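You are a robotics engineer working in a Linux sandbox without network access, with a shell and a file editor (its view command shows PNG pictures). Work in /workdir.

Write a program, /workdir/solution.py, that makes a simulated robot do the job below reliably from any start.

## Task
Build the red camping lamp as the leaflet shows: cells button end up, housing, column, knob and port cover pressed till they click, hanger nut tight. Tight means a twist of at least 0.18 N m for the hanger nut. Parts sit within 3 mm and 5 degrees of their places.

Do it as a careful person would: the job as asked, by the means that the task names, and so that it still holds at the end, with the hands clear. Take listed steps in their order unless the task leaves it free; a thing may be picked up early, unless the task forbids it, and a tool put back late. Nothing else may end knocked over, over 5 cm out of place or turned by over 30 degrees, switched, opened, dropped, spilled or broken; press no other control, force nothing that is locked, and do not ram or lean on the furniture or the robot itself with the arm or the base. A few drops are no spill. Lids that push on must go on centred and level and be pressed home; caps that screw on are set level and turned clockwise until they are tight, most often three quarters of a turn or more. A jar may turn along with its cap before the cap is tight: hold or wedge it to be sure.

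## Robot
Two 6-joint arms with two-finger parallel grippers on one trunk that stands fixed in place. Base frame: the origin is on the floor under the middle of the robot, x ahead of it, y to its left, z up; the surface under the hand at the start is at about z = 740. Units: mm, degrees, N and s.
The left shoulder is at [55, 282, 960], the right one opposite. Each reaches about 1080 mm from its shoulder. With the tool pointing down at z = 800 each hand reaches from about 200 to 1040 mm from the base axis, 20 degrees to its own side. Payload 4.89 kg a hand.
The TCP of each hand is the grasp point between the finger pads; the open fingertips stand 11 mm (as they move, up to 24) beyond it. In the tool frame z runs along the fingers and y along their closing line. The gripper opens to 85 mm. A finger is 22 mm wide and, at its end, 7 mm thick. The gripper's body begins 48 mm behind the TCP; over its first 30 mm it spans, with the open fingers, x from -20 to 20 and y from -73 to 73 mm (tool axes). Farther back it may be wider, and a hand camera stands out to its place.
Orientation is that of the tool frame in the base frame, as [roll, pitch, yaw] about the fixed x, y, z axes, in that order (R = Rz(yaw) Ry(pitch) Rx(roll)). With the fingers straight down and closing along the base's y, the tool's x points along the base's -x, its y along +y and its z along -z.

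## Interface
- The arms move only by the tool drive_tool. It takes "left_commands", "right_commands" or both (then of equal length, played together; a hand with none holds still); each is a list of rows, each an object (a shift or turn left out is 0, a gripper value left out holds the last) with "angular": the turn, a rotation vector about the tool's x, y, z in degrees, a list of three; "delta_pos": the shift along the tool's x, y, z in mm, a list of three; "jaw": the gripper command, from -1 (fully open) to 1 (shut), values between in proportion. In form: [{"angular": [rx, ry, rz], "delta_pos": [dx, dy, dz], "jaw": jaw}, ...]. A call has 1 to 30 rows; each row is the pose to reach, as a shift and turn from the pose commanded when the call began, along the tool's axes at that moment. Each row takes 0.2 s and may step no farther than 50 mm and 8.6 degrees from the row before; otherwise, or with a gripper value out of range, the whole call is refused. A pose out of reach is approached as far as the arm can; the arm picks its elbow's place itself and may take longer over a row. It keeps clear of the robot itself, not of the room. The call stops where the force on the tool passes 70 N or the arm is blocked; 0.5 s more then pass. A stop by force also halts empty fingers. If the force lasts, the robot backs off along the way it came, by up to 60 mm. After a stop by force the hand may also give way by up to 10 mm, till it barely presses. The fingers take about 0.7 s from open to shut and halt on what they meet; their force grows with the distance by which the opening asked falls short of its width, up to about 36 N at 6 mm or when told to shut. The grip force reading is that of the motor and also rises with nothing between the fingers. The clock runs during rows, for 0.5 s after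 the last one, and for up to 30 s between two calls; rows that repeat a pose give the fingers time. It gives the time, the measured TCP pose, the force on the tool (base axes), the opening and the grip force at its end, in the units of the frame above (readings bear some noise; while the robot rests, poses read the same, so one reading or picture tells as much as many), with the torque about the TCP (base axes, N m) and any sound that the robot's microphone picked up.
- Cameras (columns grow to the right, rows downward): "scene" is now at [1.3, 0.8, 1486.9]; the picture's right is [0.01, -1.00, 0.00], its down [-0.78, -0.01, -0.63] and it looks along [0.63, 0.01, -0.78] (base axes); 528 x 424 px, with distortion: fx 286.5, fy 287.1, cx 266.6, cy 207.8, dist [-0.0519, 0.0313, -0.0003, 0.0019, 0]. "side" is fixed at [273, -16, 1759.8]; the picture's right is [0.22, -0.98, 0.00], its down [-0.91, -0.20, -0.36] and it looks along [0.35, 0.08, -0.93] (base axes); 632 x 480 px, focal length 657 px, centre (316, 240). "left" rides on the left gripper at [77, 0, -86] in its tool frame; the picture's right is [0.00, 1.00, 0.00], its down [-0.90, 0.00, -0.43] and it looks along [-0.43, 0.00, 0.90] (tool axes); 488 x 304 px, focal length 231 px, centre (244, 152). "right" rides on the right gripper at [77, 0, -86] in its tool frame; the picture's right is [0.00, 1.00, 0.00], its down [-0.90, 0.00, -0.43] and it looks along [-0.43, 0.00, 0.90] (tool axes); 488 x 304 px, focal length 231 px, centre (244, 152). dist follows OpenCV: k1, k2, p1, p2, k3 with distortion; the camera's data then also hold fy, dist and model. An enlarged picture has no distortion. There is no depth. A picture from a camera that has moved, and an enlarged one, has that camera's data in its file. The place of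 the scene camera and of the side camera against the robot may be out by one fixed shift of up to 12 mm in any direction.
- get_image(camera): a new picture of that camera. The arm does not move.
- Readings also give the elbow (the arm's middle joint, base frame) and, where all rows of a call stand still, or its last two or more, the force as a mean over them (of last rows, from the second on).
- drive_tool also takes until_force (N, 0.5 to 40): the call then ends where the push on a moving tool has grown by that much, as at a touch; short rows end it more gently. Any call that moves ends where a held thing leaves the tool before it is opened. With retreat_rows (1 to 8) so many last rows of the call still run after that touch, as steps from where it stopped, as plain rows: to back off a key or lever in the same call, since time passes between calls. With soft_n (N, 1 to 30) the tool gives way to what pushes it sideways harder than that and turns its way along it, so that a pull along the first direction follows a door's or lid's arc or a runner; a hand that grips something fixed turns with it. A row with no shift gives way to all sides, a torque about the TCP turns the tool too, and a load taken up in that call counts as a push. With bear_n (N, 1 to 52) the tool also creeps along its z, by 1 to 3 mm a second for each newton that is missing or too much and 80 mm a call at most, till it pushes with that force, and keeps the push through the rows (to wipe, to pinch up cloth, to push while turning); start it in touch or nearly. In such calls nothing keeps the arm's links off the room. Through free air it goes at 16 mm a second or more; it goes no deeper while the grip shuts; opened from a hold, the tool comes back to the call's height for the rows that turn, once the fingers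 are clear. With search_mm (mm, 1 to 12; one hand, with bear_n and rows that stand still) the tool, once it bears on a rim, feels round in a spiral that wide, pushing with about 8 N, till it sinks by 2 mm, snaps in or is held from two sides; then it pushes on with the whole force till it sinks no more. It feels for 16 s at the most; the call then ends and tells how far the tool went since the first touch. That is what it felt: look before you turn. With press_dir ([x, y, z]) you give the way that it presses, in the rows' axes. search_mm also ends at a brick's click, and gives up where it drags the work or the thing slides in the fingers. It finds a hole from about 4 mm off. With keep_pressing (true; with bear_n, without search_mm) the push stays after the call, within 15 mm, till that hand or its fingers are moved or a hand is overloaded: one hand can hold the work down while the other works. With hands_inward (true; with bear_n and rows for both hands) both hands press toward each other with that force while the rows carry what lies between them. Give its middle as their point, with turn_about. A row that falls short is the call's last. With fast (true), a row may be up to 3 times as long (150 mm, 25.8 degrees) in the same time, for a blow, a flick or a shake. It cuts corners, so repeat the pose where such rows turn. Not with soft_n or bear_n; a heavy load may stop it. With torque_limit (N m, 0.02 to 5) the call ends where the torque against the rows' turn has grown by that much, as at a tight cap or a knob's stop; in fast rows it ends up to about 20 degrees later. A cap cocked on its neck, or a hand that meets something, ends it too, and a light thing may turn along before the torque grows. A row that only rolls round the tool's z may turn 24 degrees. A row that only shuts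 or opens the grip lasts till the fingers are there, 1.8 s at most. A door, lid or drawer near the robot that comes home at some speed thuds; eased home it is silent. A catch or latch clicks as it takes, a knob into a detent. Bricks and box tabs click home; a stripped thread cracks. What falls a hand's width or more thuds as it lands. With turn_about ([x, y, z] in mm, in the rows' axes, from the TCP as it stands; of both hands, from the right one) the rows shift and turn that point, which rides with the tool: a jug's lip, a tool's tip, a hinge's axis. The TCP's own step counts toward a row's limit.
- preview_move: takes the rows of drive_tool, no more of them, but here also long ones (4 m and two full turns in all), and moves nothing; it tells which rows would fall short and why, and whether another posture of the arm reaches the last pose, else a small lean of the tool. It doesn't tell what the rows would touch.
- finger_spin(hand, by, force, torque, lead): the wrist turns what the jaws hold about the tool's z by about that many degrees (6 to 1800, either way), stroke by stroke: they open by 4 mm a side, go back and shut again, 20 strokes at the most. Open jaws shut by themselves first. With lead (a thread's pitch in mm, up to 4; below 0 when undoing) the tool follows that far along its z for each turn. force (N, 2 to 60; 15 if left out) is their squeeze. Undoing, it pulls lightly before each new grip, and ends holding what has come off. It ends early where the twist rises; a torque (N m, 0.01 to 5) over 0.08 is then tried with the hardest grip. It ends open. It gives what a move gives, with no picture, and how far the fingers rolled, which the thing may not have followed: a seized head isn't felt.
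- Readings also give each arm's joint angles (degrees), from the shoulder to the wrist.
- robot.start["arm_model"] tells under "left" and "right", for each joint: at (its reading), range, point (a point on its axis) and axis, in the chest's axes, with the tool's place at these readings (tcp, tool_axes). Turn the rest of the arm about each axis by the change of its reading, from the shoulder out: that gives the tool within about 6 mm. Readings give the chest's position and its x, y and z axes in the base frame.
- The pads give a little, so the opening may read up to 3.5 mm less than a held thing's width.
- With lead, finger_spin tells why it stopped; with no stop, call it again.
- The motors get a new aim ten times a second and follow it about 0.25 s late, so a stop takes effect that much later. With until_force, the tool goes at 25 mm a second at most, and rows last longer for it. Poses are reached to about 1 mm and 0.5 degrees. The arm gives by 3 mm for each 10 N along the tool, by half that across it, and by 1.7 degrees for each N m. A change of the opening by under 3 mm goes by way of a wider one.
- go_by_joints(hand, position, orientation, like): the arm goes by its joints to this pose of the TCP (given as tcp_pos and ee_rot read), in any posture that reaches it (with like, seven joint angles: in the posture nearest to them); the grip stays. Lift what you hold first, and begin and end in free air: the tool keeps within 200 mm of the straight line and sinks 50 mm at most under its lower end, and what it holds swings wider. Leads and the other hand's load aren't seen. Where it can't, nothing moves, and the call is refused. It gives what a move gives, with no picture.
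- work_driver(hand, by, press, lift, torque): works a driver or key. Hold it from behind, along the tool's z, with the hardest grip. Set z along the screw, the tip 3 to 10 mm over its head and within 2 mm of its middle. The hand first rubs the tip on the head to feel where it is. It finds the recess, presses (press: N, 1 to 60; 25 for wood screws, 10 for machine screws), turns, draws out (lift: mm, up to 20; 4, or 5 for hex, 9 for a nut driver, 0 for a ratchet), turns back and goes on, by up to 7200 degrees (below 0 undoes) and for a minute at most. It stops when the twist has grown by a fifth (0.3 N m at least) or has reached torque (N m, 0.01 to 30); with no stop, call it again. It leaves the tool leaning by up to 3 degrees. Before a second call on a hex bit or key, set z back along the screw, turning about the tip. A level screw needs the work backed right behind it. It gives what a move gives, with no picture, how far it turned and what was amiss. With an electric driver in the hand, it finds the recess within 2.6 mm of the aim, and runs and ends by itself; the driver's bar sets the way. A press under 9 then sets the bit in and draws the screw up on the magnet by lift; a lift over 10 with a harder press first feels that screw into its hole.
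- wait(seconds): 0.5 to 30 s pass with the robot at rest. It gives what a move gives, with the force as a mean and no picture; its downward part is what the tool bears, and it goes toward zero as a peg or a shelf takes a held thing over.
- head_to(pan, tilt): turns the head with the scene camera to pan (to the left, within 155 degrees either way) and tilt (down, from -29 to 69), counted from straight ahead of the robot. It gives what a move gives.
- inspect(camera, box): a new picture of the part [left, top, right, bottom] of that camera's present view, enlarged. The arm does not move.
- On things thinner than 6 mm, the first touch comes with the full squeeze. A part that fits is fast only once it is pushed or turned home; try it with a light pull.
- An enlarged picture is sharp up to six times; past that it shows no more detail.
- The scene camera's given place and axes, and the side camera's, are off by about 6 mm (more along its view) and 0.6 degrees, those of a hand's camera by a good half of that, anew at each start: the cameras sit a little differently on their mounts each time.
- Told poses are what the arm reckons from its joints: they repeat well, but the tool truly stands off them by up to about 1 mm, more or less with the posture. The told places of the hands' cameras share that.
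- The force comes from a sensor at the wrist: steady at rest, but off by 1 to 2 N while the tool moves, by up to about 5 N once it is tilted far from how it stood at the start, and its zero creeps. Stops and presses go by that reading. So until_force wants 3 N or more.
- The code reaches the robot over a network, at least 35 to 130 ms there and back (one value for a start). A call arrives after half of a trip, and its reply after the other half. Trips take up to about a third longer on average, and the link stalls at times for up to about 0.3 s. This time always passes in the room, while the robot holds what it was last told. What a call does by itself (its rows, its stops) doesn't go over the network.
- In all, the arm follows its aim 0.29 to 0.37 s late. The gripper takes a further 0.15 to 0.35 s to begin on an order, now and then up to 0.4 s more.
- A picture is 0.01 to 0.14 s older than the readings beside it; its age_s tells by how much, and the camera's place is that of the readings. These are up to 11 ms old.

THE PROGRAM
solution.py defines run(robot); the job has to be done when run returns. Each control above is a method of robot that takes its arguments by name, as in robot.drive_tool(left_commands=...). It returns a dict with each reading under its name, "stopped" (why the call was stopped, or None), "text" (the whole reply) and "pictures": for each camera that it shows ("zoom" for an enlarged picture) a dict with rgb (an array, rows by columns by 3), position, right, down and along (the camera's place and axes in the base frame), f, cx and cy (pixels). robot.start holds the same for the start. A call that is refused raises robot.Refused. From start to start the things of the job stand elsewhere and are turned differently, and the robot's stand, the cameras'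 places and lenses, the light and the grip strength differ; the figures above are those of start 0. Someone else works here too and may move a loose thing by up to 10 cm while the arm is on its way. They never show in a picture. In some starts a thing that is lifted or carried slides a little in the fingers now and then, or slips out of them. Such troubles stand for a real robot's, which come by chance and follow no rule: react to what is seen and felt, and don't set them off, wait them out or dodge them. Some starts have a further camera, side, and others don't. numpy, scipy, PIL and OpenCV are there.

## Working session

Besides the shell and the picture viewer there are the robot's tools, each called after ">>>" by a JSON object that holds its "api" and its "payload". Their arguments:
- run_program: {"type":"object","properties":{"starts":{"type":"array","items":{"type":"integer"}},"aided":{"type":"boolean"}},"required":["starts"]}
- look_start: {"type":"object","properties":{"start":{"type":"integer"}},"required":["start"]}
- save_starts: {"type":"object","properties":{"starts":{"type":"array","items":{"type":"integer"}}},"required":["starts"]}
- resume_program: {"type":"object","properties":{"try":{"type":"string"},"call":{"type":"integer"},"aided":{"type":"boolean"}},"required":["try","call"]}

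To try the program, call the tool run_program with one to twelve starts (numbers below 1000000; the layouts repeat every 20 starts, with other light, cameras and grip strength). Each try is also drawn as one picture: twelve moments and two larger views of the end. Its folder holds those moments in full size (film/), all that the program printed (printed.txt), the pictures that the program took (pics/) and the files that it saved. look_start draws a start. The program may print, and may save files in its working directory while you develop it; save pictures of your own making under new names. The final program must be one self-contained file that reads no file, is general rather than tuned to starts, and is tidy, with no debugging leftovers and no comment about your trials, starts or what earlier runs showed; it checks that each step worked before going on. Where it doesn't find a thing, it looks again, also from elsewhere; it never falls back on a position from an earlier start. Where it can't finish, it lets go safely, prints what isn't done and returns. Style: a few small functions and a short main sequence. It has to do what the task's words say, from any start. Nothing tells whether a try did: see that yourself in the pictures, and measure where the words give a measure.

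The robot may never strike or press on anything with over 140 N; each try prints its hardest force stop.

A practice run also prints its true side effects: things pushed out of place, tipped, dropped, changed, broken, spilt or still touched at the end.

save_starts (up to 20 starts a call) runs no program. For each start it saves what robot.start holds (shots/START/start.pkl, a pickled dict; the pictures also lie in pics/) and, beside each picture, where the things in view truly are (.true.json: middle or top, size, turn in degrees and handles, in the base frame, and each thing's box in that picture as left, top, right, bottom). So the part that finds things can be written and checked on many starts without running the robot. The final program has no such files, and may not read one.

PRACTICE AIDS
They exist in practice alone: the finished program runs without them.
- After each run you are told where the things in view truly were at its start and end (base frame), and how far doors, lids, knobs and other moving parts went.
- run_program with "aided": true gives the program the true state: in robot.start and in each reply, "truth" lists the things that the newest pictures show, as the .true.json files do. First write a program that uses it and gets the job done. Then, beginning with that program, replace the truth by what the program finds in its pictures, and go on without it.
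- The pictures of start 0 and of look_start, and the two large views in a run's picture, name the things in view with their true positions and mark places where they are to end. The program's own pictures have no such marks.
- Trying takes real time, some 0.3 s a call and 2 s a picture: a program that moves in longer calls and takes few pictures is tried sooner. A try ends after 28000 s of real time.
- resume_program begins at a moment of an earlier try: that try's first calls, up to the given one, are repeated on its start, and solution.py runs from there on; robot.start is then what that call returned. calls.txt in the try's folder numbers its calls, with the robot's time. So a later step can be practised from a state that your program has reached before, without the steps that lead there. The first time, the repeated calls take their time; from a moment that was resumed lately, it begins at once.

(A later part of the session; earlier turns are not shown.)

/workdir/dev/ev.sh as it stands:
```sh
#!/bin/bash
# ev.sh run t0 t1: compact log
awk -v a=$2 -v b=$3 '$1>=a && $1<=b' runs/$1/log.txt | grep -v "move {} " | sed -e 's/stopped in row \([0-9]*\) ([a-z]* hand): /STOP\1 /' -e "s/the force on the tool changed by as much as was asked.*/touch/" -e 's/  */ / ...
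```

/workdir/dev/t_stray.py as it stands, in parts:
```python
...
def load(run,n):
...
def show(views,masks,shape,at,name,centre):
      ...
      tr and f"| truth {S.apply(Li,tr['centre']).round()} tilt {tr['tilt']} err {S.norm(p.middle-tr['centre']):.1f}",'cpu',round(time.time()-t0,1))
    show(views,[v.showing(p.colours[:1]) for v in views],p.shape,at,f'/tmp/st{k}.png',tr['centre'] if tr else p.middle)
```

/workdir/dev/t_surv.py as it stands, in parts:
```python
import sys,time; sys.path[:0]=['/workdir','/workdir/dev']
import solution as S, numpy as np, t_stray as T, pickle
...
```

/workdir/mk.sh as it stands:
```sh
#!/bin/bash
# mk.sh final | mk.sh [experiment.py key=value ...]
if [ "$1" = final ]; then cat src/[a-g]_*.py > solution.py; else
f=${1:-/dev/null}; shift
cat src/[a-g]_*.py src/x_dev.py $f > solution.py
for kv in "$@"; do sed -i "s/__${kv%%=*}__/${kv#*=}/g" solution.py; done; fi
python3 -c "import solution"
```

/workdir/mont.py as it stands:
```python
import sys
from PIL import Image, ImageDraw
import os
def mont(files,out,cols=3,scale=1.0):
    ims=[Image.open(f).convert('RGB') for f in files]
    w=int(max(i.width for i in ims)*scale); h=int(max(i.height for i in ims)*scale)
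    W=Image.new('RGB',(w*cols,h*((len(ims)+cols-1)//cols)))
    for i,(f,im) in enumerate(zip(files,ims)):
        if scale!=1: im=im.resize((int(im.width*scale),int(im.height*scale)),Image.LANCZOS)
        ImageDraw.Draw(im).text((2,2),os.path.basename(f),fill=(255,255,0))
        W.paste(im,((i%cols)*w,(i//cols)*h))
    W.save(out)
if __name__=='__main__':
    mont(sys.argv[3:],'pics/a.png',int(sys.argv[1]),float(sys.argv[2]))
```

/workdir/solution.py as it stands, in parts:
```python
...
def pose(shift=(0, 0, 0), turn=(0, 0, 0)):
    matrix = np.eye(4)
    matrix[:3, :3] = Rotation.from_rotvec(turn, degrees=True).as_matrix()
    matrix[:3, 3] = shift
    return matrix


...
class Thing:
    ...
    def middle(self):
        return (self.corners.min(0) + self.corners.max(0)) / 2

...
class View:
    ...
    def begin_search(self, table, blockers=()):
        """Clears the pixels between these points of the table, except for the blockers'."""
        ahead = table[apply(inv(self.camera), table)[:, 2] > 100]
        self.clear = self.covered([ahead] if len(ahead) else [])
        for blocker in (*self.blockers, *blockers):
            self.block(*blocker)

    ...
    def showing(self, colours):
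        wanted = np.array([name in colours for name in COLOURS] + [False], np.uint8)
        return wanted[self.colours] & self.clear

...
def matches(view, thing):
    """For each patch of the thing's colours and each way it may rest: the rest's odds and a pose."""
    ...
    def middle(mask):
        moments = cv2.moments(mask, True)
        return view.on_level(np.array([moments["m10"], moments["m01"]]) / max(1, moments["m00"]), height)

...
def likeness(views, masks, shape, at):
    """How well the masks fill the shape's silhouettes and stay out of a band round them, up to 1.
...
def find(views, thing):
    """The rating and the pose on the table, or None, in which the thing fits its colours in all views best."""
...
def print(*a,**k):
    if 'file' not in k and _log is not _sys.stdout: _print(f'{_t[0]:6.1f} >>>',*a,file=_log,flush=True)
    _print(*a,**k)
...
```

>>> {"api": "run_program", "payload": {"starts": [204,206,211,219], "aided": true}}

```text
start 204: the program ran to its end; ended at 2657 s after 1258 calls; force stops 0; side effects: none; picture: runs/031_start204/film.png
truly, at the start (base frame, mm): lamp base middle [651.0, -8.0, 758.0], turned -85.0 degrees; green cell middle [665.0, 170.0, 773.0], turned 95.0 degrees; green cell middle [766.0, 76.0, 773.0], turned 27.0 degrees; circuit board middle [482.0, 269.0, 744.0], turned 122.0 degrees; cooling ring middle [591.0, -497.0, 746.0], turned 155.0 degrees; reflector cone middle [698.0, -386.0, 749.0], turned 10.0 degrees; white diffuser middle [564.0, -224.0, 777.0], turned 56.0 degrees; red hood middle [688.0, -285.0, 746.0], turned 143.0 degrees; red housing middle [678.0, 266.0, 772.0], turned 5.0 degrees; yellow knob middle [572.0, -62.0, 748.0], turned -147.0 degrees; port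 cover middle [505.0, 27.0, 748.0], turned 6.0 degrees; light column middle [474.0, -80.0, 799.0], turned -97.0 degrees; hanger nut middle [465.0, -404.0, 759.0], turned -9.0 degrees; cell stand middle [605.0, 195.0, 751.0], turned -90.0 degrees; column stand middle [474.0, -80.0, 748.0], turned -97.0 degrees; leaflet middle [908.0, 1.0, 873.0], turned -87.0 degrees
truly, at the end (base frame, mm): lamp base middle [651.0, -8.0, 758.0], turned -85.0 degrees; green cell middle [655.0, 24.0, 779.0], turned -165.0 degrees; green cell middle [658.0, -2.0, 779.0], turned -129.0 degrees; circuit board middle [634.0, 9.0, 778.0], turned -85.0 degrees; cooling ring middle [591.0, -497.0, 746.0], turned 155.0 degrees; reflector cone middle [698.0, -386.0, 749.0], turned 10.0 degrees; white diffuser middle [564.0, -224.0, 777.0], turned 56.0 degrees; red hood middle [688.0, -285.0, 746.0], turned 143.0 degrees; red housing middle [678.0, 266.0, 772.0], turned 5.0 degrees; yellow knob middle [586.0, -71.0, 748.0], turned -133.0 degrees; port cover middle [87.0, 206.0, 52.0], turned -125.0 degrees; light column middle [474.0, -80.0, 799.0], turned -97.0 degrees; hanger nut middle [465.0, -404.0, 759.0], turned -9.0 degrees; cell stand middle [605.0, 195.0, 751.0], turned -90.0 degrees; column stand middle [474.0, -80.0, 748.0], turned -97.0 degrees
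DROP first cell from 136 [695, 131] z9 tilt90 [766, 76] z33 tilt0
Mishap: dropped.
DROP second cell from 137 [655, 24] z39 tilt180 [801, 18] z9 tilt90
Mishap: dropped.
DROP board from 278 [549, -30] z4 tilt84
Mishap: dropped.
Mishap: the port cover is not where it was.
Mishap: the leaflet, the lamp or the port cover isn't found.
Mishap: the leaflet, the lamp or the port cover isn't found.
Mishap: the leaflet, the lamp or the port cover isn't found.
Mishap: the leaflet, the lamp or the port cover isn't found.
Mishap: the leaflet, the lamp or the port cover isn't found.
Mishap: the leaflet, the lamp or the port cover isn't found.
Mishap: the leaflet, the lamp or the port cover isn't found.
Mishap: the leaflet, the lamp or the port cover isn't found.
Mishap: the leaflet, the lamp or the port cover isn't found.
Mishap: the leaflet, the lamp or the port cover isn't found.
Mishap: the leaflet, the lamp or the port cover isn't found.
Not mounted: port cover, knob, housing, column, ring, cone, diffuser, hood, nut

start 206: the program ran to its end; ended at 3084 s after 1535 calls; force stops 0; side effects: none; picture: runs/031_start206/film.png
truly, at the start (base frame, mm): lamp base middle [660.0, -35.0, 758.0], turned -90.0 degrees; green cell middle [734.0, 246.0, 773.0], turned -125.0 degrees; green cell middle [685.0, 62.0, 773.0], turned 38.0 degrees; circuit board middle [780.0, 118.0, 744.0], turned 153.0 degrees; cooling ring middle [617.0, -287.0, 746.0], turned 47.0 degrees; reflector cone middle [881.0, -327.0, 749.0], turned 7.0 degrees; white diffuser middle [768.0, -59.0, 777.0], turned 111.0 degrees; red hood middle [783.0, -195.0, 746.0], turned 54.0 degrees; red housing middle [851.0, 351.0, 772.0], turned -103.0 degrees; yellow knob middle [577.0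, 59.0, 748.0], turned -10.0 degrees; port cover middle [731.0, 15.0, 748.0], turned -170.0 degrees; light column middle [665.0, -169.0, 799.0], turned -111.0 degrees; hanger nut middle [758.0, -415.0, 759.0], turned -108.0 degrees; cell stand middle [655.0, 195.0, 751.0], turned -90.0 degrees; column stand middle [665.0, -169.0, 748.0], turned -111.0 degrees; leaflet middle [934.0, -35.0, 873.0], turned -90.0 degrees
truly, at the end (base frame, mm): lamp base middle [660.0, -35.0, 758.0], turned -90.0 degrees; green cell middle [667.0, -30.0, 779.0], turned -2.0 degrees; green cell middle [667.0, -5.0, 779.0], turned 67.0 degrees; circuit board middle [646.0, -18.0, 778.0], turned 90.0 degrees; cooling ring middle [516.0, 81.0, 746.0], turned 31.0 degrees; reflector cone middle [881.0, -327.0, 749.0], turned 7.0 degrees; white diffuser middle [768.0, -59.0, 777.0], turned 111.0 degrees; red hood middle [783.0, -195.0, 746.0], turned 54.0 degrees; red housing middle [660.0, -17.0, 799.0], turned 36.0 degrees; yellow knob middle [640.0, -75.0, 774.0], turned -35.0 degrees; port cover middle [680.0, -75.0, 768.0], turned 90.0 degrees; light column middle [660.0, -17.0, 870.0], turned 162.0 degrees; hanger nut middle [758.0, -415.0, 759.0], turned -108.0 degrees; cell stand middle [655.0, 196.0, 751.0], turned -90.0 degrees; column stand middle [663.0, -174.0, 748.0], turned -110.0 degrees
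DROP first cell from 135 [734, 246] z33 tilt0 [663, -16] z59 tilt0
Mishap: dropped.
Mishap: the first cell had to be put back on the table.
DROP second cell from 136 [768, 62] z9 tilt90 [668, -5] z39 tilt0
Mishap: dropped.
DROP board from 151 [756, 93] z4 tilt84
Mishap: dropped.
DROP port cover from 136 [745, 40] z8 tilt0
Mishap: dropped.
DROP knob from 136 [584, -32] z8 tilt0
Mishap: dropped.
DROP housing from 136 [528, -188] z29 tilt90
Mishap: dropped.
DROP column from 135 [673, -135] z9 tilt90
Mishap: dropped.
Mishap: the fingers met something over the column.
Mishap: the column had to be put back on the table.
DROP ring from 208 [694, -184] z17 tilt128
Mishap: dropped.
Mishap: no hand can get at the ring.
Mishap: the ring had to be put back on the table.
Mishap: the leaflet, the lamp or the ring isn't found.
Mishap: the leaflet, the lamp or the ring isn't found.
Mishap: the leaflet, the lamp or the ring isn't found.
Mishap: the leaflet, the lamp or the ring isn't found.
Mishap: the leaflet, the lamp or the ring isn't found.
Mishap: the leaflet, the lamp or the ring isn't found.
Mishap: the leaflet, the lamp or the ring isn't found.
Mishap: the leaflet, the lamp or the ring isn't found.
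Mishap: the leaflet, the lamp or the ring isn't found.
Not mounted: ring, cone, diffuser, hood, nut

start 211: the program ran to its end; ended at 2012 s after 1084 calls; force stops 0; side effects: none; picture: runs/031_start211/film.png
truly, at the start (base frame, mm): lamp base middle [683.0, 12.0, 758.0], turned 8.0 degrees; green cell middle [646.0, 400.0, 773.0], turned -112.0 degrees; green cell middle [721.0, 128.0, 773.0], turned 83.0 degrees; circuit board middle [749.0, 229.0, 744.0], turned 2.0 degrees; cooling ring middle [555.0, -78.0, 746.0], turned -98.0 degrees; reflector cone middle [662.0, -262.0, 749.0], turned 96.0 degrees; white diffuser middle [750.0, -204.0, 777.0], turned -65.0 degrees; red hood middle [556.0, -364.0, 746.0], turned 173.0 degrees; red housing middle [717.0, 466.0, 772.0], turned 178.0 degrees; yellow knob middle [745.0, -123.0, 748.0], turned 154.0 degrees; port cover middle [791.0, 344.0, 748.0], turned 143.0 degrees; light column middle [655.0, -143.0, 799.0], turned -109.0 degrees; hanger nut middle [707.0, -364.0, 759.0], turned 149.0 degrees; cell stand middle [655.0, 245.0, 751.0], turned -90.0 degrees; column stand middle [655.0, -143.0, 748.0], turned -109.0 degrees
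truly, at the end (base frame, mm): lamp base middle [684.0, 12.0, 758.0], turned 8.0 degrees; green cell middle [678.0, 18.0, 779.0], turned -164.0 degrees; green cell middle [653.0, 15.0, 779.0], turned 85.0 degrees; circuit board middle [669.0, -4.0, 778.0], turned -172.0 degrees; cooling ring middle [666.0, 9.0, 832.0], turned 0.0 degrees; reflector cone middle [666.0, 9.0, 848.0], turned 59.0 degrees; white diffuser middle [667.0, 9.0, 863.0], turned -153.0 degrees; red hood middle [667.0, 9.0, 907.0], turned 168.0 degrees; red housing middle [666.0, 9.0, 799.0], turned 125.0 degrees; yellow knob middle [727.0, -3.0, 774.0], turned 74.0 degrees; port cover middle [721.0, 37.0, 768.0], turned -173.0 degrees; light column middle [666.0, 9.0, 870.0], turned -112.0 degrees; hanger nut middle [666.0, 9.0, 932.0], turned -37.0 degrees; cell stand middle [655.0, 245.0, 751.0], turned -90.0 degrees
DROP first cell from 136 [646, 400] z33 tilt0 [730, 51] z35 tilt90
Mishap: dropped.
Mishap: the first cell is not where it was.
Mishap: the first cell had to be put back on the table.
DROP second cell from 136 [657, 263] z55 tilt0 [652, 15] z39 tilt0
Mishap: dropped.
Mishap: the second cell had to be put back on the table.
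DROP board from 149 [723, 187] z4 tilt84
Mishap: dropped.
DROP port cover from 137 [731, 19] z32 tilt90
Mishap: dropped.
Mishap: the port cover had to be put back on the table.
DROP knob from 137 [809, -148] z8 tilt180
Mishap: dropped.
DROP housing from 136 [721, 140] z29 tilt90
Mishap: dropped.
DROP column from 135 [658, -104] z52 tilt0
Mishap: dropped.
DROP ring from 208 [601, -72] z6 tilt180
Mishap: dropped.
DROP cone from 207 [665, -63] z9 tilt0
Mishap: dropped.
DROP diffuser from 208 [721, -198] z26 tilt90
Mishap: dropped.
DROP hood from 206 [578, -85] z6 tilt0
Mishap: dropped.
DROP nut from 209 [737, -103] z19 tilt0
Mishap: dropped.
The lamp is built.

start 219: the program ran to its end; ended at 2626 s after 1305 calls; force stops 0; side effects: none; picture: runs/031_start219/film.png
truly, at the start (base frame, mm): lamp base middle [536.0, 69.0, 758.0], turned 5.0 degrees; green cell middle [789.0, 502.0, 773.0], turned 58.0 degrees; green cell middle [725.0, 104.0, 773.0], turned 45.0 degrees; circuit board middle [520.0, 199.0, 744.0], turned -159.0 degrees; cooling ring middle [619.0, -215.0, 746.0], turned 146.0 degrees; reflector cone middle [722.0, -221.0, 749.0], turned -102.0 degrees; white diffuser middle [716.0, -407.0, 777.0], turned 97.0 degrees; red hood middle [665.0, 17.0, 746.0], turned -86.0 degrees; red housing middle [742.0, 304.0, 772.0], turned -98.0 degrees; yellow knob middle [807.0, 62.0, 748.0], turned 40.0 degrees; port cover middle [739.0, -86.0, 748.0], turned -131.0 degrees; light column middle [618.0, -142.0, 799.0], turned -110.0 degrees; hanger nut middle [602.0, -59.0, 759.0], turned -118.0 degrees; cell stand middle [655.0, 245.0, 751.0], turned -90.0 degrees; column stand middle [618.0, -142.0, 748.0], turned -110.0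 degrees
truly, at the end (base frame, mm): lamp base middle [536.0, 68.0, 758.0], turned 5.0 degrees; green cell middle [530.0, 75.0, 779.0], turned 174.0 degrees; green cell middle [505.0, 73.0, 779.0], turned 20.0 degrees; circuit board middle [520.0, 52.0, 778.0], turned -175.0 degrees; cooling ring middle [536.0, -18.0, 746.0], turned 162.0 degrees; reflector cone middle [722.0, -221.0, 749.0], turned -102.0 degrees; white diffuser middle [716.0, -407.0, 777.0], turned 97.0 degrees; red hood middle [665.0, 17.0, 746.0], turned -86.0 degrees; red housing middle [518.0, 67.0, 799.0], turned -56.0 degrees; yellow knob middle [578.0, 52.0, 774.0], turned -130.0 degrees; port cover middle [574.0, 92.0, 768.0], turned -174.0 degrees; light column middle [518.0, 67.0, 858.0], turned -28.0 degrees; hanger nut middle [602.0, -59.0, 759.0], turned -118.0 degrees; cell stand middle [655.0, 245.0, 751.0], turned -90.0 degrees; column stand middle [618.0, -142.0, 748.0], turned -110.0 degrees
DROP first cell from 136 [789, 502] z33 tilt0 [697, 116] z9 tilt90
Mishap: dropped.
DROP second cell from 137 [717, 396] z9 tilt90 [505, 73] z39 tilt0
Mishap: dropped.
DROP board from 238 [491, -209] z4 tilt84
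Mishap: dropped.
DROP port cover from 137 [555, -40] z9 tilt90
Mishap: dropped.
DROP knob from 136 [633, 65] z10 tilt86
Mishap: dropped.
Mishap: the knob looks different each time.
Mishap: the knob had to be put back on the table.
DROP housing from 137 [812, 240] z32 tilt180
Mishap: dropped.
DROP column from 135 [448, -395] z9 tilt90 [447, -399] z9 tilt90
Mishap: dropped.
DROP ring from 208 [536, -18] z6 tilt0
Mishap: dropped.
Mishap: the ring is not where it was.
Mishap: the leaflet, the lamp or the ring isn't found.
Mishap: the ring is not where it was.
Mishap: the leaflet, the lamp or the ring isn't found.
Mishap: the ring is not where it was.
Mishap: the leaflet, the lamp or the ring isn't found.
Mishap: the ring is not where it was.
Mishap: the leaflet, the lamp or the ring isn't found.
Mishap: the ring is not where it was.
Mishap: the leaflet, the lamp or the ring isn't found.
Mishap: the ring is not where it was.
Not mounted: ring, cone, diffuser, hood, nut
```

```bash
cd /workdir; for s in 204 206 211 219; do echo == $s; grep "recognise board\|DROP board" runs/031_start$s/log.txt | sed 's/  */ /g' | cut -c1-130; done; echo; dev/ev.sh 031_start204 60 200 | grep "recog\|plan\|fit\|DROP"; echo; grep -A30 "DROP column" runs/031_start219/log.txt | grep "recog\|plan\|fit\|DROP" | sed 's/  */ /g' | cut -c1-150; python3 mont.py 3 0.8 $(ls runs/031_start204/*rec_board.jpg | tail -1) $(ls runs/031_start206/*rec_board.jpg | tail -1) $(ls runs/031_start211/*rec_board.jpg | tail -1) $(ls runs/031_start219/*rec_board.jpg | tail -1) $(ls runs/031_start204/*rec_cell.jpg | head -2 | tail -1) $(ls runs/031_start219/*rec_column.jpg | tail -1)
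```

```text
== 204
 347.8 recognise board [458.42 253.99 740.85] [-76.4 41.7 -46.3] off [-0. -0.5 -0. ] 0.89 321
 362.6 >>> DROP board from 278 [549, -30] z4 tilt84
 417.1 recognise board [576.28 -39.09 741.21] [-72.4 -51.1 56.7] off [ 3.1 -1.8 0.3] 0.97 354
== 206
 368.2 recognise board [769.87 96.88 740.83] [-82.5 18.4 -20.5] off [ 1.2 -2.8 -0.1] 0.86 301
 382.3 >>> DROP board from 151 [756, 93] z4 tilt84
 443.3 recognise board [732.84 77.52 740.88] [-76.7 41. -45.5] off [ 1.5 -0.9 -0. ] 0.85 290
== 211
 495.6 recognise board [747.84 256.05 740.94] [ -2.6 119.2 -132.4] off [-1.7 0.7 0. ] 0.88 311
 509.3 >>> DROP board from 149 [723, 187] z4 tilt84
 572.0 recognise board [717.44 159.4 740.83] [-83.7 8. -8.9] off [ 0.2 -0.9 -0.1] 0.91 354
== 219
 317.0 recognise board [529.55 173.48 740.72] [-83. -15.3 17. ] off [ 0.9 0.3 -0.2] 0.86 311
 335.8 >>> DROP board from 238 [491, -209] z4 tilt84
 403.3 recognise board [ 508.7 -230.54 740.88] [-80.6 -28.1 31.2] off [ 0.3 -0.3 -0. ] 0.91 357

 70.1 >>> DROP first cell from 136 [695, 131] z9 tilt90 [766, 76] z33 tilt0
 120.0 plan first cell left hand_over w 18.3 d 12.1 lean 0 cost -0.1 at [696. 131. 749.]
 129.7 recognise first cell [665.65 139.46 746.76] [75.9 57.7 57.7] off [ 1.3 0.1 -2.4] 0.78 92
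 141.3 fit check_hold change [-0.52 0.16 1.11] [ 0.2 0.2 -0.1] share 0.81 93
 141.3 fit check_hold change [ 4.51 -3.52 -2.16] [-2.3 -4.1 0.5] share 0.65 42
 145.9 fit hand_over change [-1.17 -0.63 0.06] [-0. -0.6 0.6] share 0.58 55
 160.8 fit check_lamp change [-0.01 0. 0.05] [-0. -0. -0.] share 0.86 450
 162.4 fit check_hold change [ 0.06 0.73 -0.11] [ 0.5 -0.3 -0. ] share 0.66 86
 162.4 fit check_hold change [-0.37 0.61 1.22] [ 0.9 -0.9 -0.1] share 0.63 72
 162.4 fit check_lamp change [-0.01 0. 0.02] [-0. -0. 0.] share 0.92 521
 173.6 fit mount change [-1.12 0.2 1.76] [-0.2 0.2 0. ] share 0.67 91
 173.6 plan second cell left None w 18.3 d 16.3 lean 0 cost -0.0 at [768. 77. 772.]
 182.8 recognise second cell [766.84 76.85 739.83] [ 0. -0. -0.] off [-1.3 0.3 -0.2] 0.74 138
 194.1 >>> DROP second cell from 137 [655, 24] z39 tilt180 [801, 18] z9 tilt90

1034.8 >>> DROP column from 135 [448, -395] z9 tilt90 [447, -399] z9 tilt90
1088.8 recognise base [535.49 68.93 740.02] [-0. 0. 5.2] off [ 0.9 0.5 -0.9] 0.69 255
1088.8 fit find_on_lamp change [-1.47 -1.44 0.14] [-1.3 0.9 0.2] share 0.09 -195
1088.8 plan column right hand_over w 17.9 d 11.8 lean 0 cost -1.1 at [ 462. -422. 749.]
1096.7 recognise column [ 404.04 -416.59 748.96] [72.9 63.3 63.3] off [-7.4 -5.5 0. ] 0.61 49
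1096.7 plan column right hand_over w 17.9 d 11.8 lean 0 cost -1.1 at [ 456. -423. 749.]
1099.2 recognise column [ 403.95 -416.63 748.97] [72.9 63.4 63.4] off [-0.1 -0. 0. ] 0.63 55
1110.7 fit check_hold change [ 0.64 -0.51 -0.92] [ 0.6 -1. -0.1] share 0.51 3
1110.7 fit check_hold change [-1.92 -3.66 9.76] [-4.4 7.1 1.2] share 0.51 5
1119.2 fit hand_over change [1.14 0.58 0.45] [-0.2 0.1 0.5] share 0.46 -26
1137.8 fit check_lamp change [-0. 0. 0.01] [-0. 0. -0.] share 0.82 421
1139.2 fit check_hold change [-0.08 0.08 0.26] [ 0.1 -0. -0. ] share 0.47 -14
1139.2 fit check_hold change [ 3.08 -1.49 -2.54] [ -5.1 -10.2 -0.3] share 0.51 6
1139.2 fit check_lamp change [-0. -0. 0.01] [-0. 0. -0.] share 0.83 429
```

View /workdir/pics/a.png

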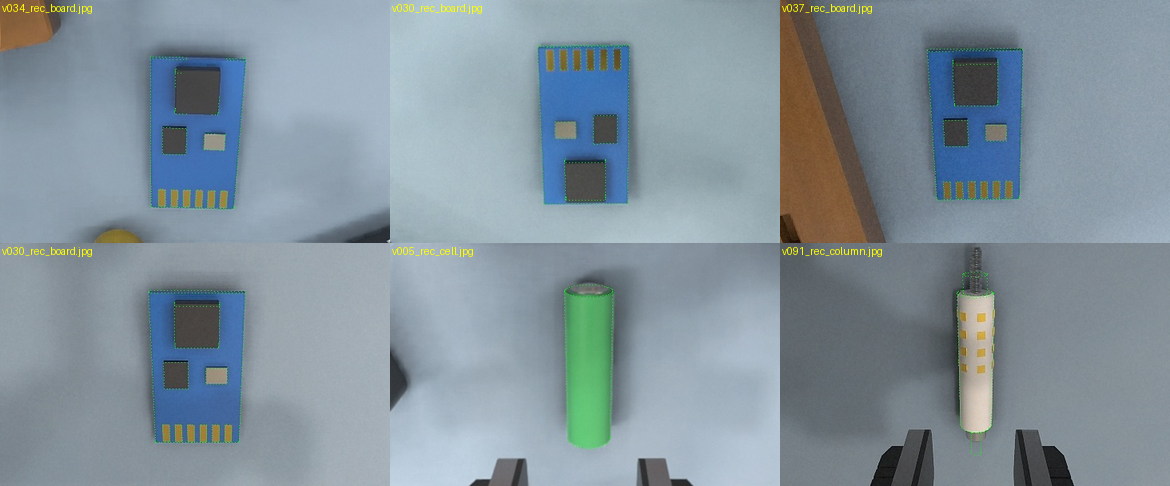

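```bash
cd /workdir; ./mk.sh final; grep " survey \|trace" runs/031_start206/log.txt | tail -42 | head -8 | sed 's/  */ /g' | cut -c1-210; grep -A12 "DROP ring" runs/031_start219/log.txt | grep " survey \|trace\|plan" | sed 's/  */ /g' | cut -c1-210; for s in 206 219; do ls runs/031_start$s/*.pkl | wc -l; done
cat > dev/t_show.py <<'E'
import sys,pickle; sys.path[:0]=['/workdir','/workdir/dev']
import solution as S, numpy as np, t_stray as T
for k,a in enumerate(sys.argv[1:]):
    run,n,x,y=a.split(':'); b,p,views,lamp,tr=T.load(run,int(n)); c=np.array([float(x),float(y),746])
    for v in views: v.begin_search(b.table,[(t.shape,t.at) for t in b.things if t is not p and t.at is not None])
    p.at=None; at=S.pose((*c[:2],740)); m=[v.showing(p.colours) for v in views]
    print(a,p.name,'likeness at truth',round(S.likeness(views,m,p.shape,at),2),'matches',sum(1 for v in views for _ in S.matches(v,p)),'find',S.find(views,p)[0],[(t.name,t.middle.round()[:2].tolist()) for t in b.things if t.at is not None and t is not p and S.norm(t.middle-c)<90])
    T.show(views,m,p.shape,at,f'/tmp/st{k}.png',c)
E
python3 dev/t_show.py 031_start206:8:516:81 031_start219:$(grep -A12 "DROP ring" runs/031_start219/log.txt | grep -o "trace [0-9]*" | head -1 | cut -d' ' -f2):536:-18;  python3 mont.py 1 1 /tmp/st[01].png
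```

```text
1692.9 survey leafl[931 -35] base[659 -35] stand[652 196] diffu[769 -59] hood[ 783 -195] nut[ 757 -415] ringNone(0.20) cone[513 80] stand[ 661 -174]
1705.2 trace 10 table rating 0.2 False
1753.8 survey leafl[933 -36] base[659 -35] stand[653 196] diffu[769 -59] hood[ 783 -197] nut[ 758 -415] ringNone(0.20) cone[513 80] stand[ 662 -175]
1772.5 trace 11 table rating 0.2 False
1821.2 survey leafl[933 -34] base[660 -36] stand[654 197] diffu[769 -59] hood[ 783 -195] nut[ 758 -415] ringNone(0.20) cone[513 80] stand[ 662 -175]
1854.8 trace 12 table rating 0.2 False
1893.2 survey leafl[933 -35] base[659 -36] stand[652 196] diffu[769 -59] hood[ 783 -195] nut[ 757 -415] ringNone(0.20) cone[515 80] stand[ 661 -174]
1903.9 trace 13 table rating 0.2 False
1213.0 survey leafl[957 20] base[536 69] stand[654 246] diffu[ 717 -408] hood[664 17] nut[602 -60] ring[ 721 -220](0.27) cone[537 -18] stand[ 618 -142]
1227.8 trace 2 table rating 0.27 False
1227.8 plan ring right None w 36.0 d 8.0 lean 0 cost -0.2 at [ 721. -220. 746.]
30
22
031_start206:8:516:81 ring likeness at truth 0.0 matches 0 find 0.2 [('cone', [513.0, 80.0])]
031_start219:2:536:-18 ring likeness at truth 0.0 matches 11 find 0.2714782222879539 [('nut', [602.0, -60.0]), ('cone', [537.0, -18.0])]
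```

View /workdir/pics/a.png

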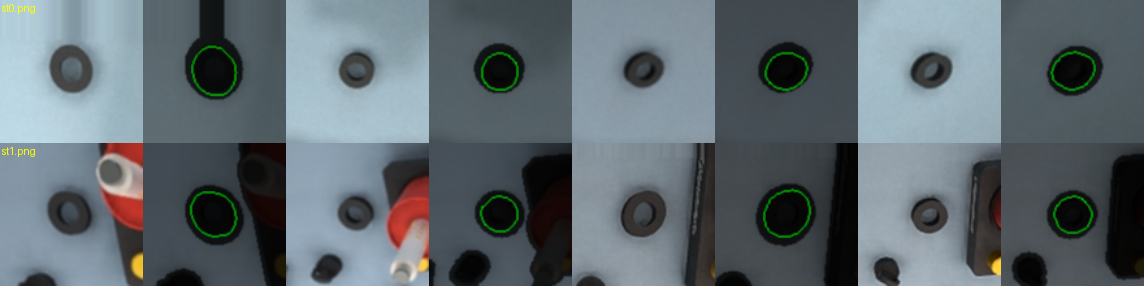

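```bash
cd /workdir && ls && wc -l src/*.py && cat mk.sh
```

```text
dev
mk.sh
mont.py
pics
runs
shots
show.py
solution.py
src
src_old
src_v020
src_v021
src_v023
src_v41
start0
  169 src/a_geo.py
  103 src/b_parts.py
  272 src/c_see.py
  215 src/d_hand.py
  108 src/e_bench.py
  365 src/f_steps.py
   94 src/g_main.py
   76 src/x_dev.py
 1402 total
#!/bin/bash
# mk.sh final | mk.sh [experiment.py key=value ...]
if [ "$1" = final ]; then cat src/[a-g]_*.py > solution.py; else
f=${1:-/dev/null}; shift
cat src/[a-g]_*.py src/x_dev.py $f > solution.py
for kv in "$@"; do sed -i "s/__${kv%%=*}__/${kv#*=}/g" solution.py; done; fi
python3 -c "import solution"
```

```bash
cd /workdir && cat src/a_geo.py src/b_parts.py
```

```text
"""Builds the camping lamp. Lengths are in mm, angles in degrees, poses are 4 x 4 matrices."""
from collections import namedtuple
from contextlib import suppress
from dataclasses import dataclass, field
from functools import cached_property, lru_cache, partial
from itertools import product

import cv2
import numpy as np
from numpy.linalg import inv, norm
from scipy.spatial import ConvexHull
from scipy.spatial.transform import Rotation

TABLE = 740.0


class Failed(Exception):
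    """A step did not work."""


# ---------------------------------------------------------------- poses and shapes

def pose(shift=(0, 0, 0), turn=(0, 0, 0)):
    matrix = np.eye(4)
    matrix[:3, :3] = Rotation.from_rotvec(turn, degrees=True).as_matrix()
    matrix[:3, 3] = shift
    return matrix


def level(shift, yaw=0.0):
    return pose(shift, (0, 0, yaw))


def yaws(step, span=360):
    return [level((0, 0, 0), yaw) for yaw in range(0, span, step)]


def top_down(place, yaw=0.0):
    """The pose of a tool that points straight down."""
    return level(place, yaw) @ pose(turn=(0, 180, 0))


def raised(frame, by):
    return pose((0, 0, by)) @ frame


def apply(frame, points):
    return np.asarray(points, float) @ frame[:3, :3].T + frame[:3, 3]


def turn_of(frame):
    return Rotation.from_matrix(frame[:3, :3]).as_rotvec(degrees=True)


def apart(first, second):
    """The distance and the angle between two poses."""
    change = inv(first) @ second
    return np.array([norm(change[:3, 3]), norm(turn_of(change))])


def heading(vector):
    return np.degrees(np.arctan2(vector[1], vector[0]))


def circle(radius, z, x=0.0, y=0.0, corners=40):
    angles = np.arange(corners) * 2 * np.pi / corners
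    return np.c_[x + radius * np.cos(angles), y + radius * np.sin(angles), np.full(corners, z)]


def oblong(width, depth, z, x=0.0, y=0.0, rounding=0.0):
    points = []
    for quarter, (sx, sy) in enumerate([(1, 1), (-1, 1), (-1, -1), (1, -1)]):
        for angle in (quarter + np.linspace(0, 1, 5 if rounding else 1)) * np.pi / 2:
            points.append([x + sx * (width / 2 - rounding) + rounding * np.cos(angle),
                           y + sy * (depth / 2 - rounding) + rounding * np.sin(angle), z])
    return np.array(points)


def cylinder(radius, bottom, top, top_radius=None, **place):
    return circle(radius, bottom, **place), circle(top_radius or radius, top, **place)


def block(width, depth, bottom, top, **place):
    return oblong(width, depth, bottom, **place), oblong(width, depth, top, **place)


def upright(outline):
    """Stands a level outline up in the x-z plane: y becomes z and z becomes -y."""
    return apply(pose(turn=(90, 0, 0)), outline)


class Shape:
    """Convex solids, each between two outlines, and further outlines that show on them."""

    def __init__(self, solids, marks=()):
        self.solids, self.marks = list(solids), list(marks)
        self.outlines = [line for solid in self.solids for line in solid] + self.marks
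        self.corners = np.vstack([np.vstack(solid) for solid in self.solids])
        self.size = np.ptp(self.corners, axis=0).max()
        self.planes = [np.unique(ConvexHull(np.vstack(solid)).equations.round(4), axis=0)
                       for solid in self.solids]

    @cached_property
    def points(self):
        """Points along all edges."""
        lines = [(line, np.roll(line, -1, 0)) for line in self.outlines] + self.solids
        return np.vstack([np.linspace(start, end, int(norm(end - start, axis=1).max() / 6) + 2).reshape(-1, 3)
                          for start, end in lines])

    def joined(self, other, at):
        return Shape(self.solids + [[apply(at, line) for line in solid] for solid in other.solids],
                     self.marks + [apply(at, line) for line in other.marks])

    def distance(self, points):
        """How far each point lies outside the shape, at the least."""
        return np.min([(points @ p[:, :3].T + p[:, 3]).max(1) for p in self.planes], axis=0)

    def hides(self, points, eye, margin=-0.15):
        """Which points lie behind or inside the shape, seen from the eye."""
        hidden = np.zeros(len(points), bool)
        for planes in self.planes:
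            rate = (eye - points) @ planes[:, :3].T + 1e-9
            meets = (margin - points @ planes[:, :3].T - planes[:, 3]) / rate
            enters, leaves = np.where(rate < 0, meets, 0), np.where(rate > 0, meets, 1)
            hidden |= enters.max(1).clip(0) < leaves.min(1)
        return hidden

    def edges(self, eye, step):
        """Points on the edges that the eye sees, and the edges' directions there."""
        starts, ends = list(self.outlines), [np.roll(line, -1, 0) for line in self.outlines]
        for low, high in self.solids:
            facing = (np.cross(np.roll(low, -1, 0) - low, high - low) * (eye - low)).sum(1) > 0
            border = facing != np.roll(facing, 1)
            starts.append(low[border])
            ends.append(high[border])
        starts = np.vstack(starts)
        spans = np.vstack(ends) - starts
        lengths = norm(spans, axis=1)
        total = np.r_[0, lengths.cumsum()]
        along = np.arange(step / 2, total[-1], step)
        index = np.searchsorted(total, along) - 1
        ways = spans[index] / lengths[index, None]
        points = starts[index] + ways * (along - total[index])[:, None]
        seen = ~self.hides(points, eye)
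        return points[seen], ways[seen]


def crowding(shape, at, others, room=15.0):
    """A cost for coming nearer to the others (shapes with poses) than this; infinite where they touch."""
    cost = 0.0
    corners = apply(at, shape.corners)
    for other, frame in others:
        box = apply(frame, other.corners)
        if max((box.min(0) - corners.max(0)).max(), (corners.min(0) - box.max(0)).max()) < room:
            gap = min(room, other.distance(apply(inv(frame) @ at, shape.points)).min(),
                      shape.distance(apply(inv(at) @ frame, other.points)).min())
            cost += (room / gap - 1) if gap > 1 else np.inf
    return cost


def best(rated):
    """Of pairs of a rating and a value, the one with the highest rating."""
    return max(rated, key=lambda pair: pair[0])


def cheapest(options, cost):
    """The option with the least cost, or None if all costs are infinite."""
    return best([(-np.inf, None)] + [(-cost(option), option) for option in options])[1]

# ---------------------------------------------------------------- the things on the table
# Each shape has its origin under its middle and z up, as it stands in the finished lamp.

AXIS = -18.0
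ROUND = 15
THREAD, PITCH, TIGHT = 5.7, 1.0, 0.18  # the nut's way down, the way for each turn, and the twist in N m
LEAFLET = Shape([(oblong(420, 193, 0), oblong(420, 4, 265))])
CELL_STAND = Shape([block(200, 50, 0, 21)])
COLUMN_STAND = Shape([block(50, 50, 0, 15)])
BASE = Shape([block(120, 86, 3, 25, rounding=7), cylinder(2.9, 25, 35, x=40, y=-20, corners=16)],
             [circle(33.5, 32, AXIS), circle(9.65, 25, AXIS - 12.5, 7), circle(9.65, 25, AXIS + 12.5, 7),
              oblong(30.7, 2.6, 25, AXIS, -14.4), oblong(12.7, 5.15, 25, 40, 20)])
CELL = Shape([cylinder(9.15, 0.5, 64.3)], [circle(7.3, 65), circle(3.7, 65.5)])
BOARD = Shape([block(30, 1.8, 0, 56), block(14, 9.8, 39, 53)],
              [upright(oblong(8, 10, 2.9, -7, 28)), upright(oblong(7, 6, 2.9, 6.5, 28))]
              + [upright(oblong(2.4, 7.4, 0.95, x, 4)) for x in np.arange(-11, 12, 4.4)])
COVER = Shape([block(11.8, 4.4, 0, 7.5), block(18, 12, 7.8, 16, rounding=2.6)],
              [oblong(16, 10, 17, rounding=1.6)])
KNOB = Shape([cylinder(10.5, 0, 14.5)], [circle(9, 16), circle(3.2, 0)])
HOUSING = Shape([cylinder(29, 0, 65)], [circle(27.6, 65)])
COLUMN = Shape([cylinder(5.9, 0, 9), cylinder(8.95, 9, 84.2), cylinder(2.9, 84.2, 104.5, corners=16)],
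               [circle(8.2, 85)])
RING = Shape([cylinder(18, 0, 12)], [circle(9.75, 0), circle(9.75, 12)])
CONE = Shape([cylinder(21, 0, 8), cylinder(21, 8, 19, 12.5)], [circle(9.8, 0), circle(9.8, 19)])
DIFFUSER = Shape([cylinder(26, 0, 74)], [circle(23.4, 0), circle(23.4, 74)])
HOOD = Shape([cylinder(29, 0, 8), cylinder(29, 8, 12, 10)], [circle(4.6, 0), circle(3.7, 12)])
NUT = Shape([cylinder(14.05, 0, 12, corners=12), [upright(line) for line in cylinder(12, -3, 3, y=25.5)]],
            [upright(circle(8, side, y=25.5)) for side in (-3, 3)])

# Blueness, greenness and brightness, as logarithms against the table's.
COLOURS = {"dark": (-0.15, -0.02, -1.1), "pale": (-0.2, -0.01, -0.05), "green": (0.05, 0.4, -0.3),
           "blue": (0.55, -0.03, -0.4), "red": (-1.2, -0.45, -0.9), "yellow": (-1.3, 0.4, 0.1),
           "brown": (-1.0, 0.03, -0.5)}
PALE, WARM = 1, (4, 5, 6)

# How a thing may rest: its turn from upright, and how high over the table.
STANDS, OVERTURNED, LIES = ((0, 0, 0), 0), ((180, 0, 0), 0), ((90, 0, 0), 0)
ON_EDGE, ON_SLANT, IN_STAND = ((0, 90, 0), 0), ((128, 0, 0), 0), ((0, 0, 0), 7)
FRONT_UP, FRONT_DOWN = ((-84, 0, 0), 0), ((84, 0, 0), 0)


@dataclass(eq=False)
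class Thing:
    name: str
    shape: Shape
    colours: tuple
    symmetry: int  # the least turn about its z after which it looks the same
    rests: tuple  # the likeliest first
    at: np.ndarray = field(default=None, init=False)
    rating: float = field(default=0.0, init=False)  # how well it showed there in the last survey

    @property
    def corners(self):
        return apply(self.at, self.shape.corners)

    @property
    def middle(self):
        return (self.corners.min(0) + self.corners.max(0)) / 2

    def ways_to_rest(self):
        """For each rest, its odds and its poses at all yaws, with the middle over the origin."""
        for turn, height in self.rests:
            corners = apply(pose(turn=turn), self.shape.corners)
            low, high = corners.min(0), corners.max(0)
            rest = pose((*-(low + high)[:2] / 2, TABLE + height - min(0, low[2])), turn)
            odds = 1.3 if (turn, height) == self.rests[0] else 1
            yield odds, [at @ rest for at in yaws(15, self.symmetry if abs(rest[2, 2]) > 0.9 else 360)]


@dataclass(eq=False)
class Part(Thing):
    seat: tuple  # where its origin belongs on the base
    entry: float  # how far over its seat it first meets the lamp
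    grip: float  # how far over its origin the fingertips hold it for mounting
    clicks: bool = False
    touched: bool = False
    tried: bool = False  # a hand has set out for it and not got it
    astray: bool = False  # it has fallen on or against something

    @property
    def turns(self):
        """The turns about its z in which it can be gripped and mounted."""
        return yaws(ROUND if self.shape is NUT else self.symmetry)


def parts_in_order():
    """The parts in the order of the leaflet."""
    tumbles = (STANDS, OVERTURNED, LIES)
    return [
        Part("first cell", CELL, ("green",), ROUND, tumbles, (AXIS - 12.5, 7, 5.5), 19.5, 48),
        Part("second cell", CELL, ("green",), ROUND, tumbles, (AXIS + 12.5, 7, 5.5), 19.5, 48),
        Part("board", BOARD, ("blue",), 360, (FRONT_UP, FRONT_DOWN, ON_EDGE, ((0, -90, 0), 0)), (AXIS, -14.4, 9.5), 15.5, 40),
        Part("port cover", COVER, ("pale", "dark"), 180, (*tumbles, ON_EDGE), (40, 20, 19), 6, 10, clicks=True),
        Part("knob", KNOB, ("yellow",), ROUND, tumbles, (40, -20, 26), 10, 8, clicks=True),
        Part("housing", HOUSING, ("red",), ROUND, tumbles, (AXIS, 0, 26.3), 48, 42, clicks=True),
        Part("column", COLUMN, ("pale",), ROUND, (IN_STAND, STANDS, LIES), (AXIS, 0, 77.3), 9, 58, clicks=True),
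        Part("ring", RING, ("dark",), ROUND, (STANDS, LIES), (AXIS, 0, 86.2), 96, 4),
        Part("cone", CONE, ("pale", "dark"), ROUND, (STANDS, OVERTURNED, ON_SLANT), (AXIS, 0, 98.2), 84, 2),
        Part("diffuser", DIFFUSER, ("pale", "dark"), ROUND, (STANDS, LIES), (AXIS, 0, 86.2), 96, 52),
        Part("hood", HOOD, ("red",), ROUND, tumbles, (AXIS, 0, 161), 21, 2),
        Part("nut", NUT, ("dark",), 180, (STANDS, LIES, ON_EDGE, ((113, 0, 0), 0)), (AXIS, 0, 178.8), 4, 3),
    ]
```

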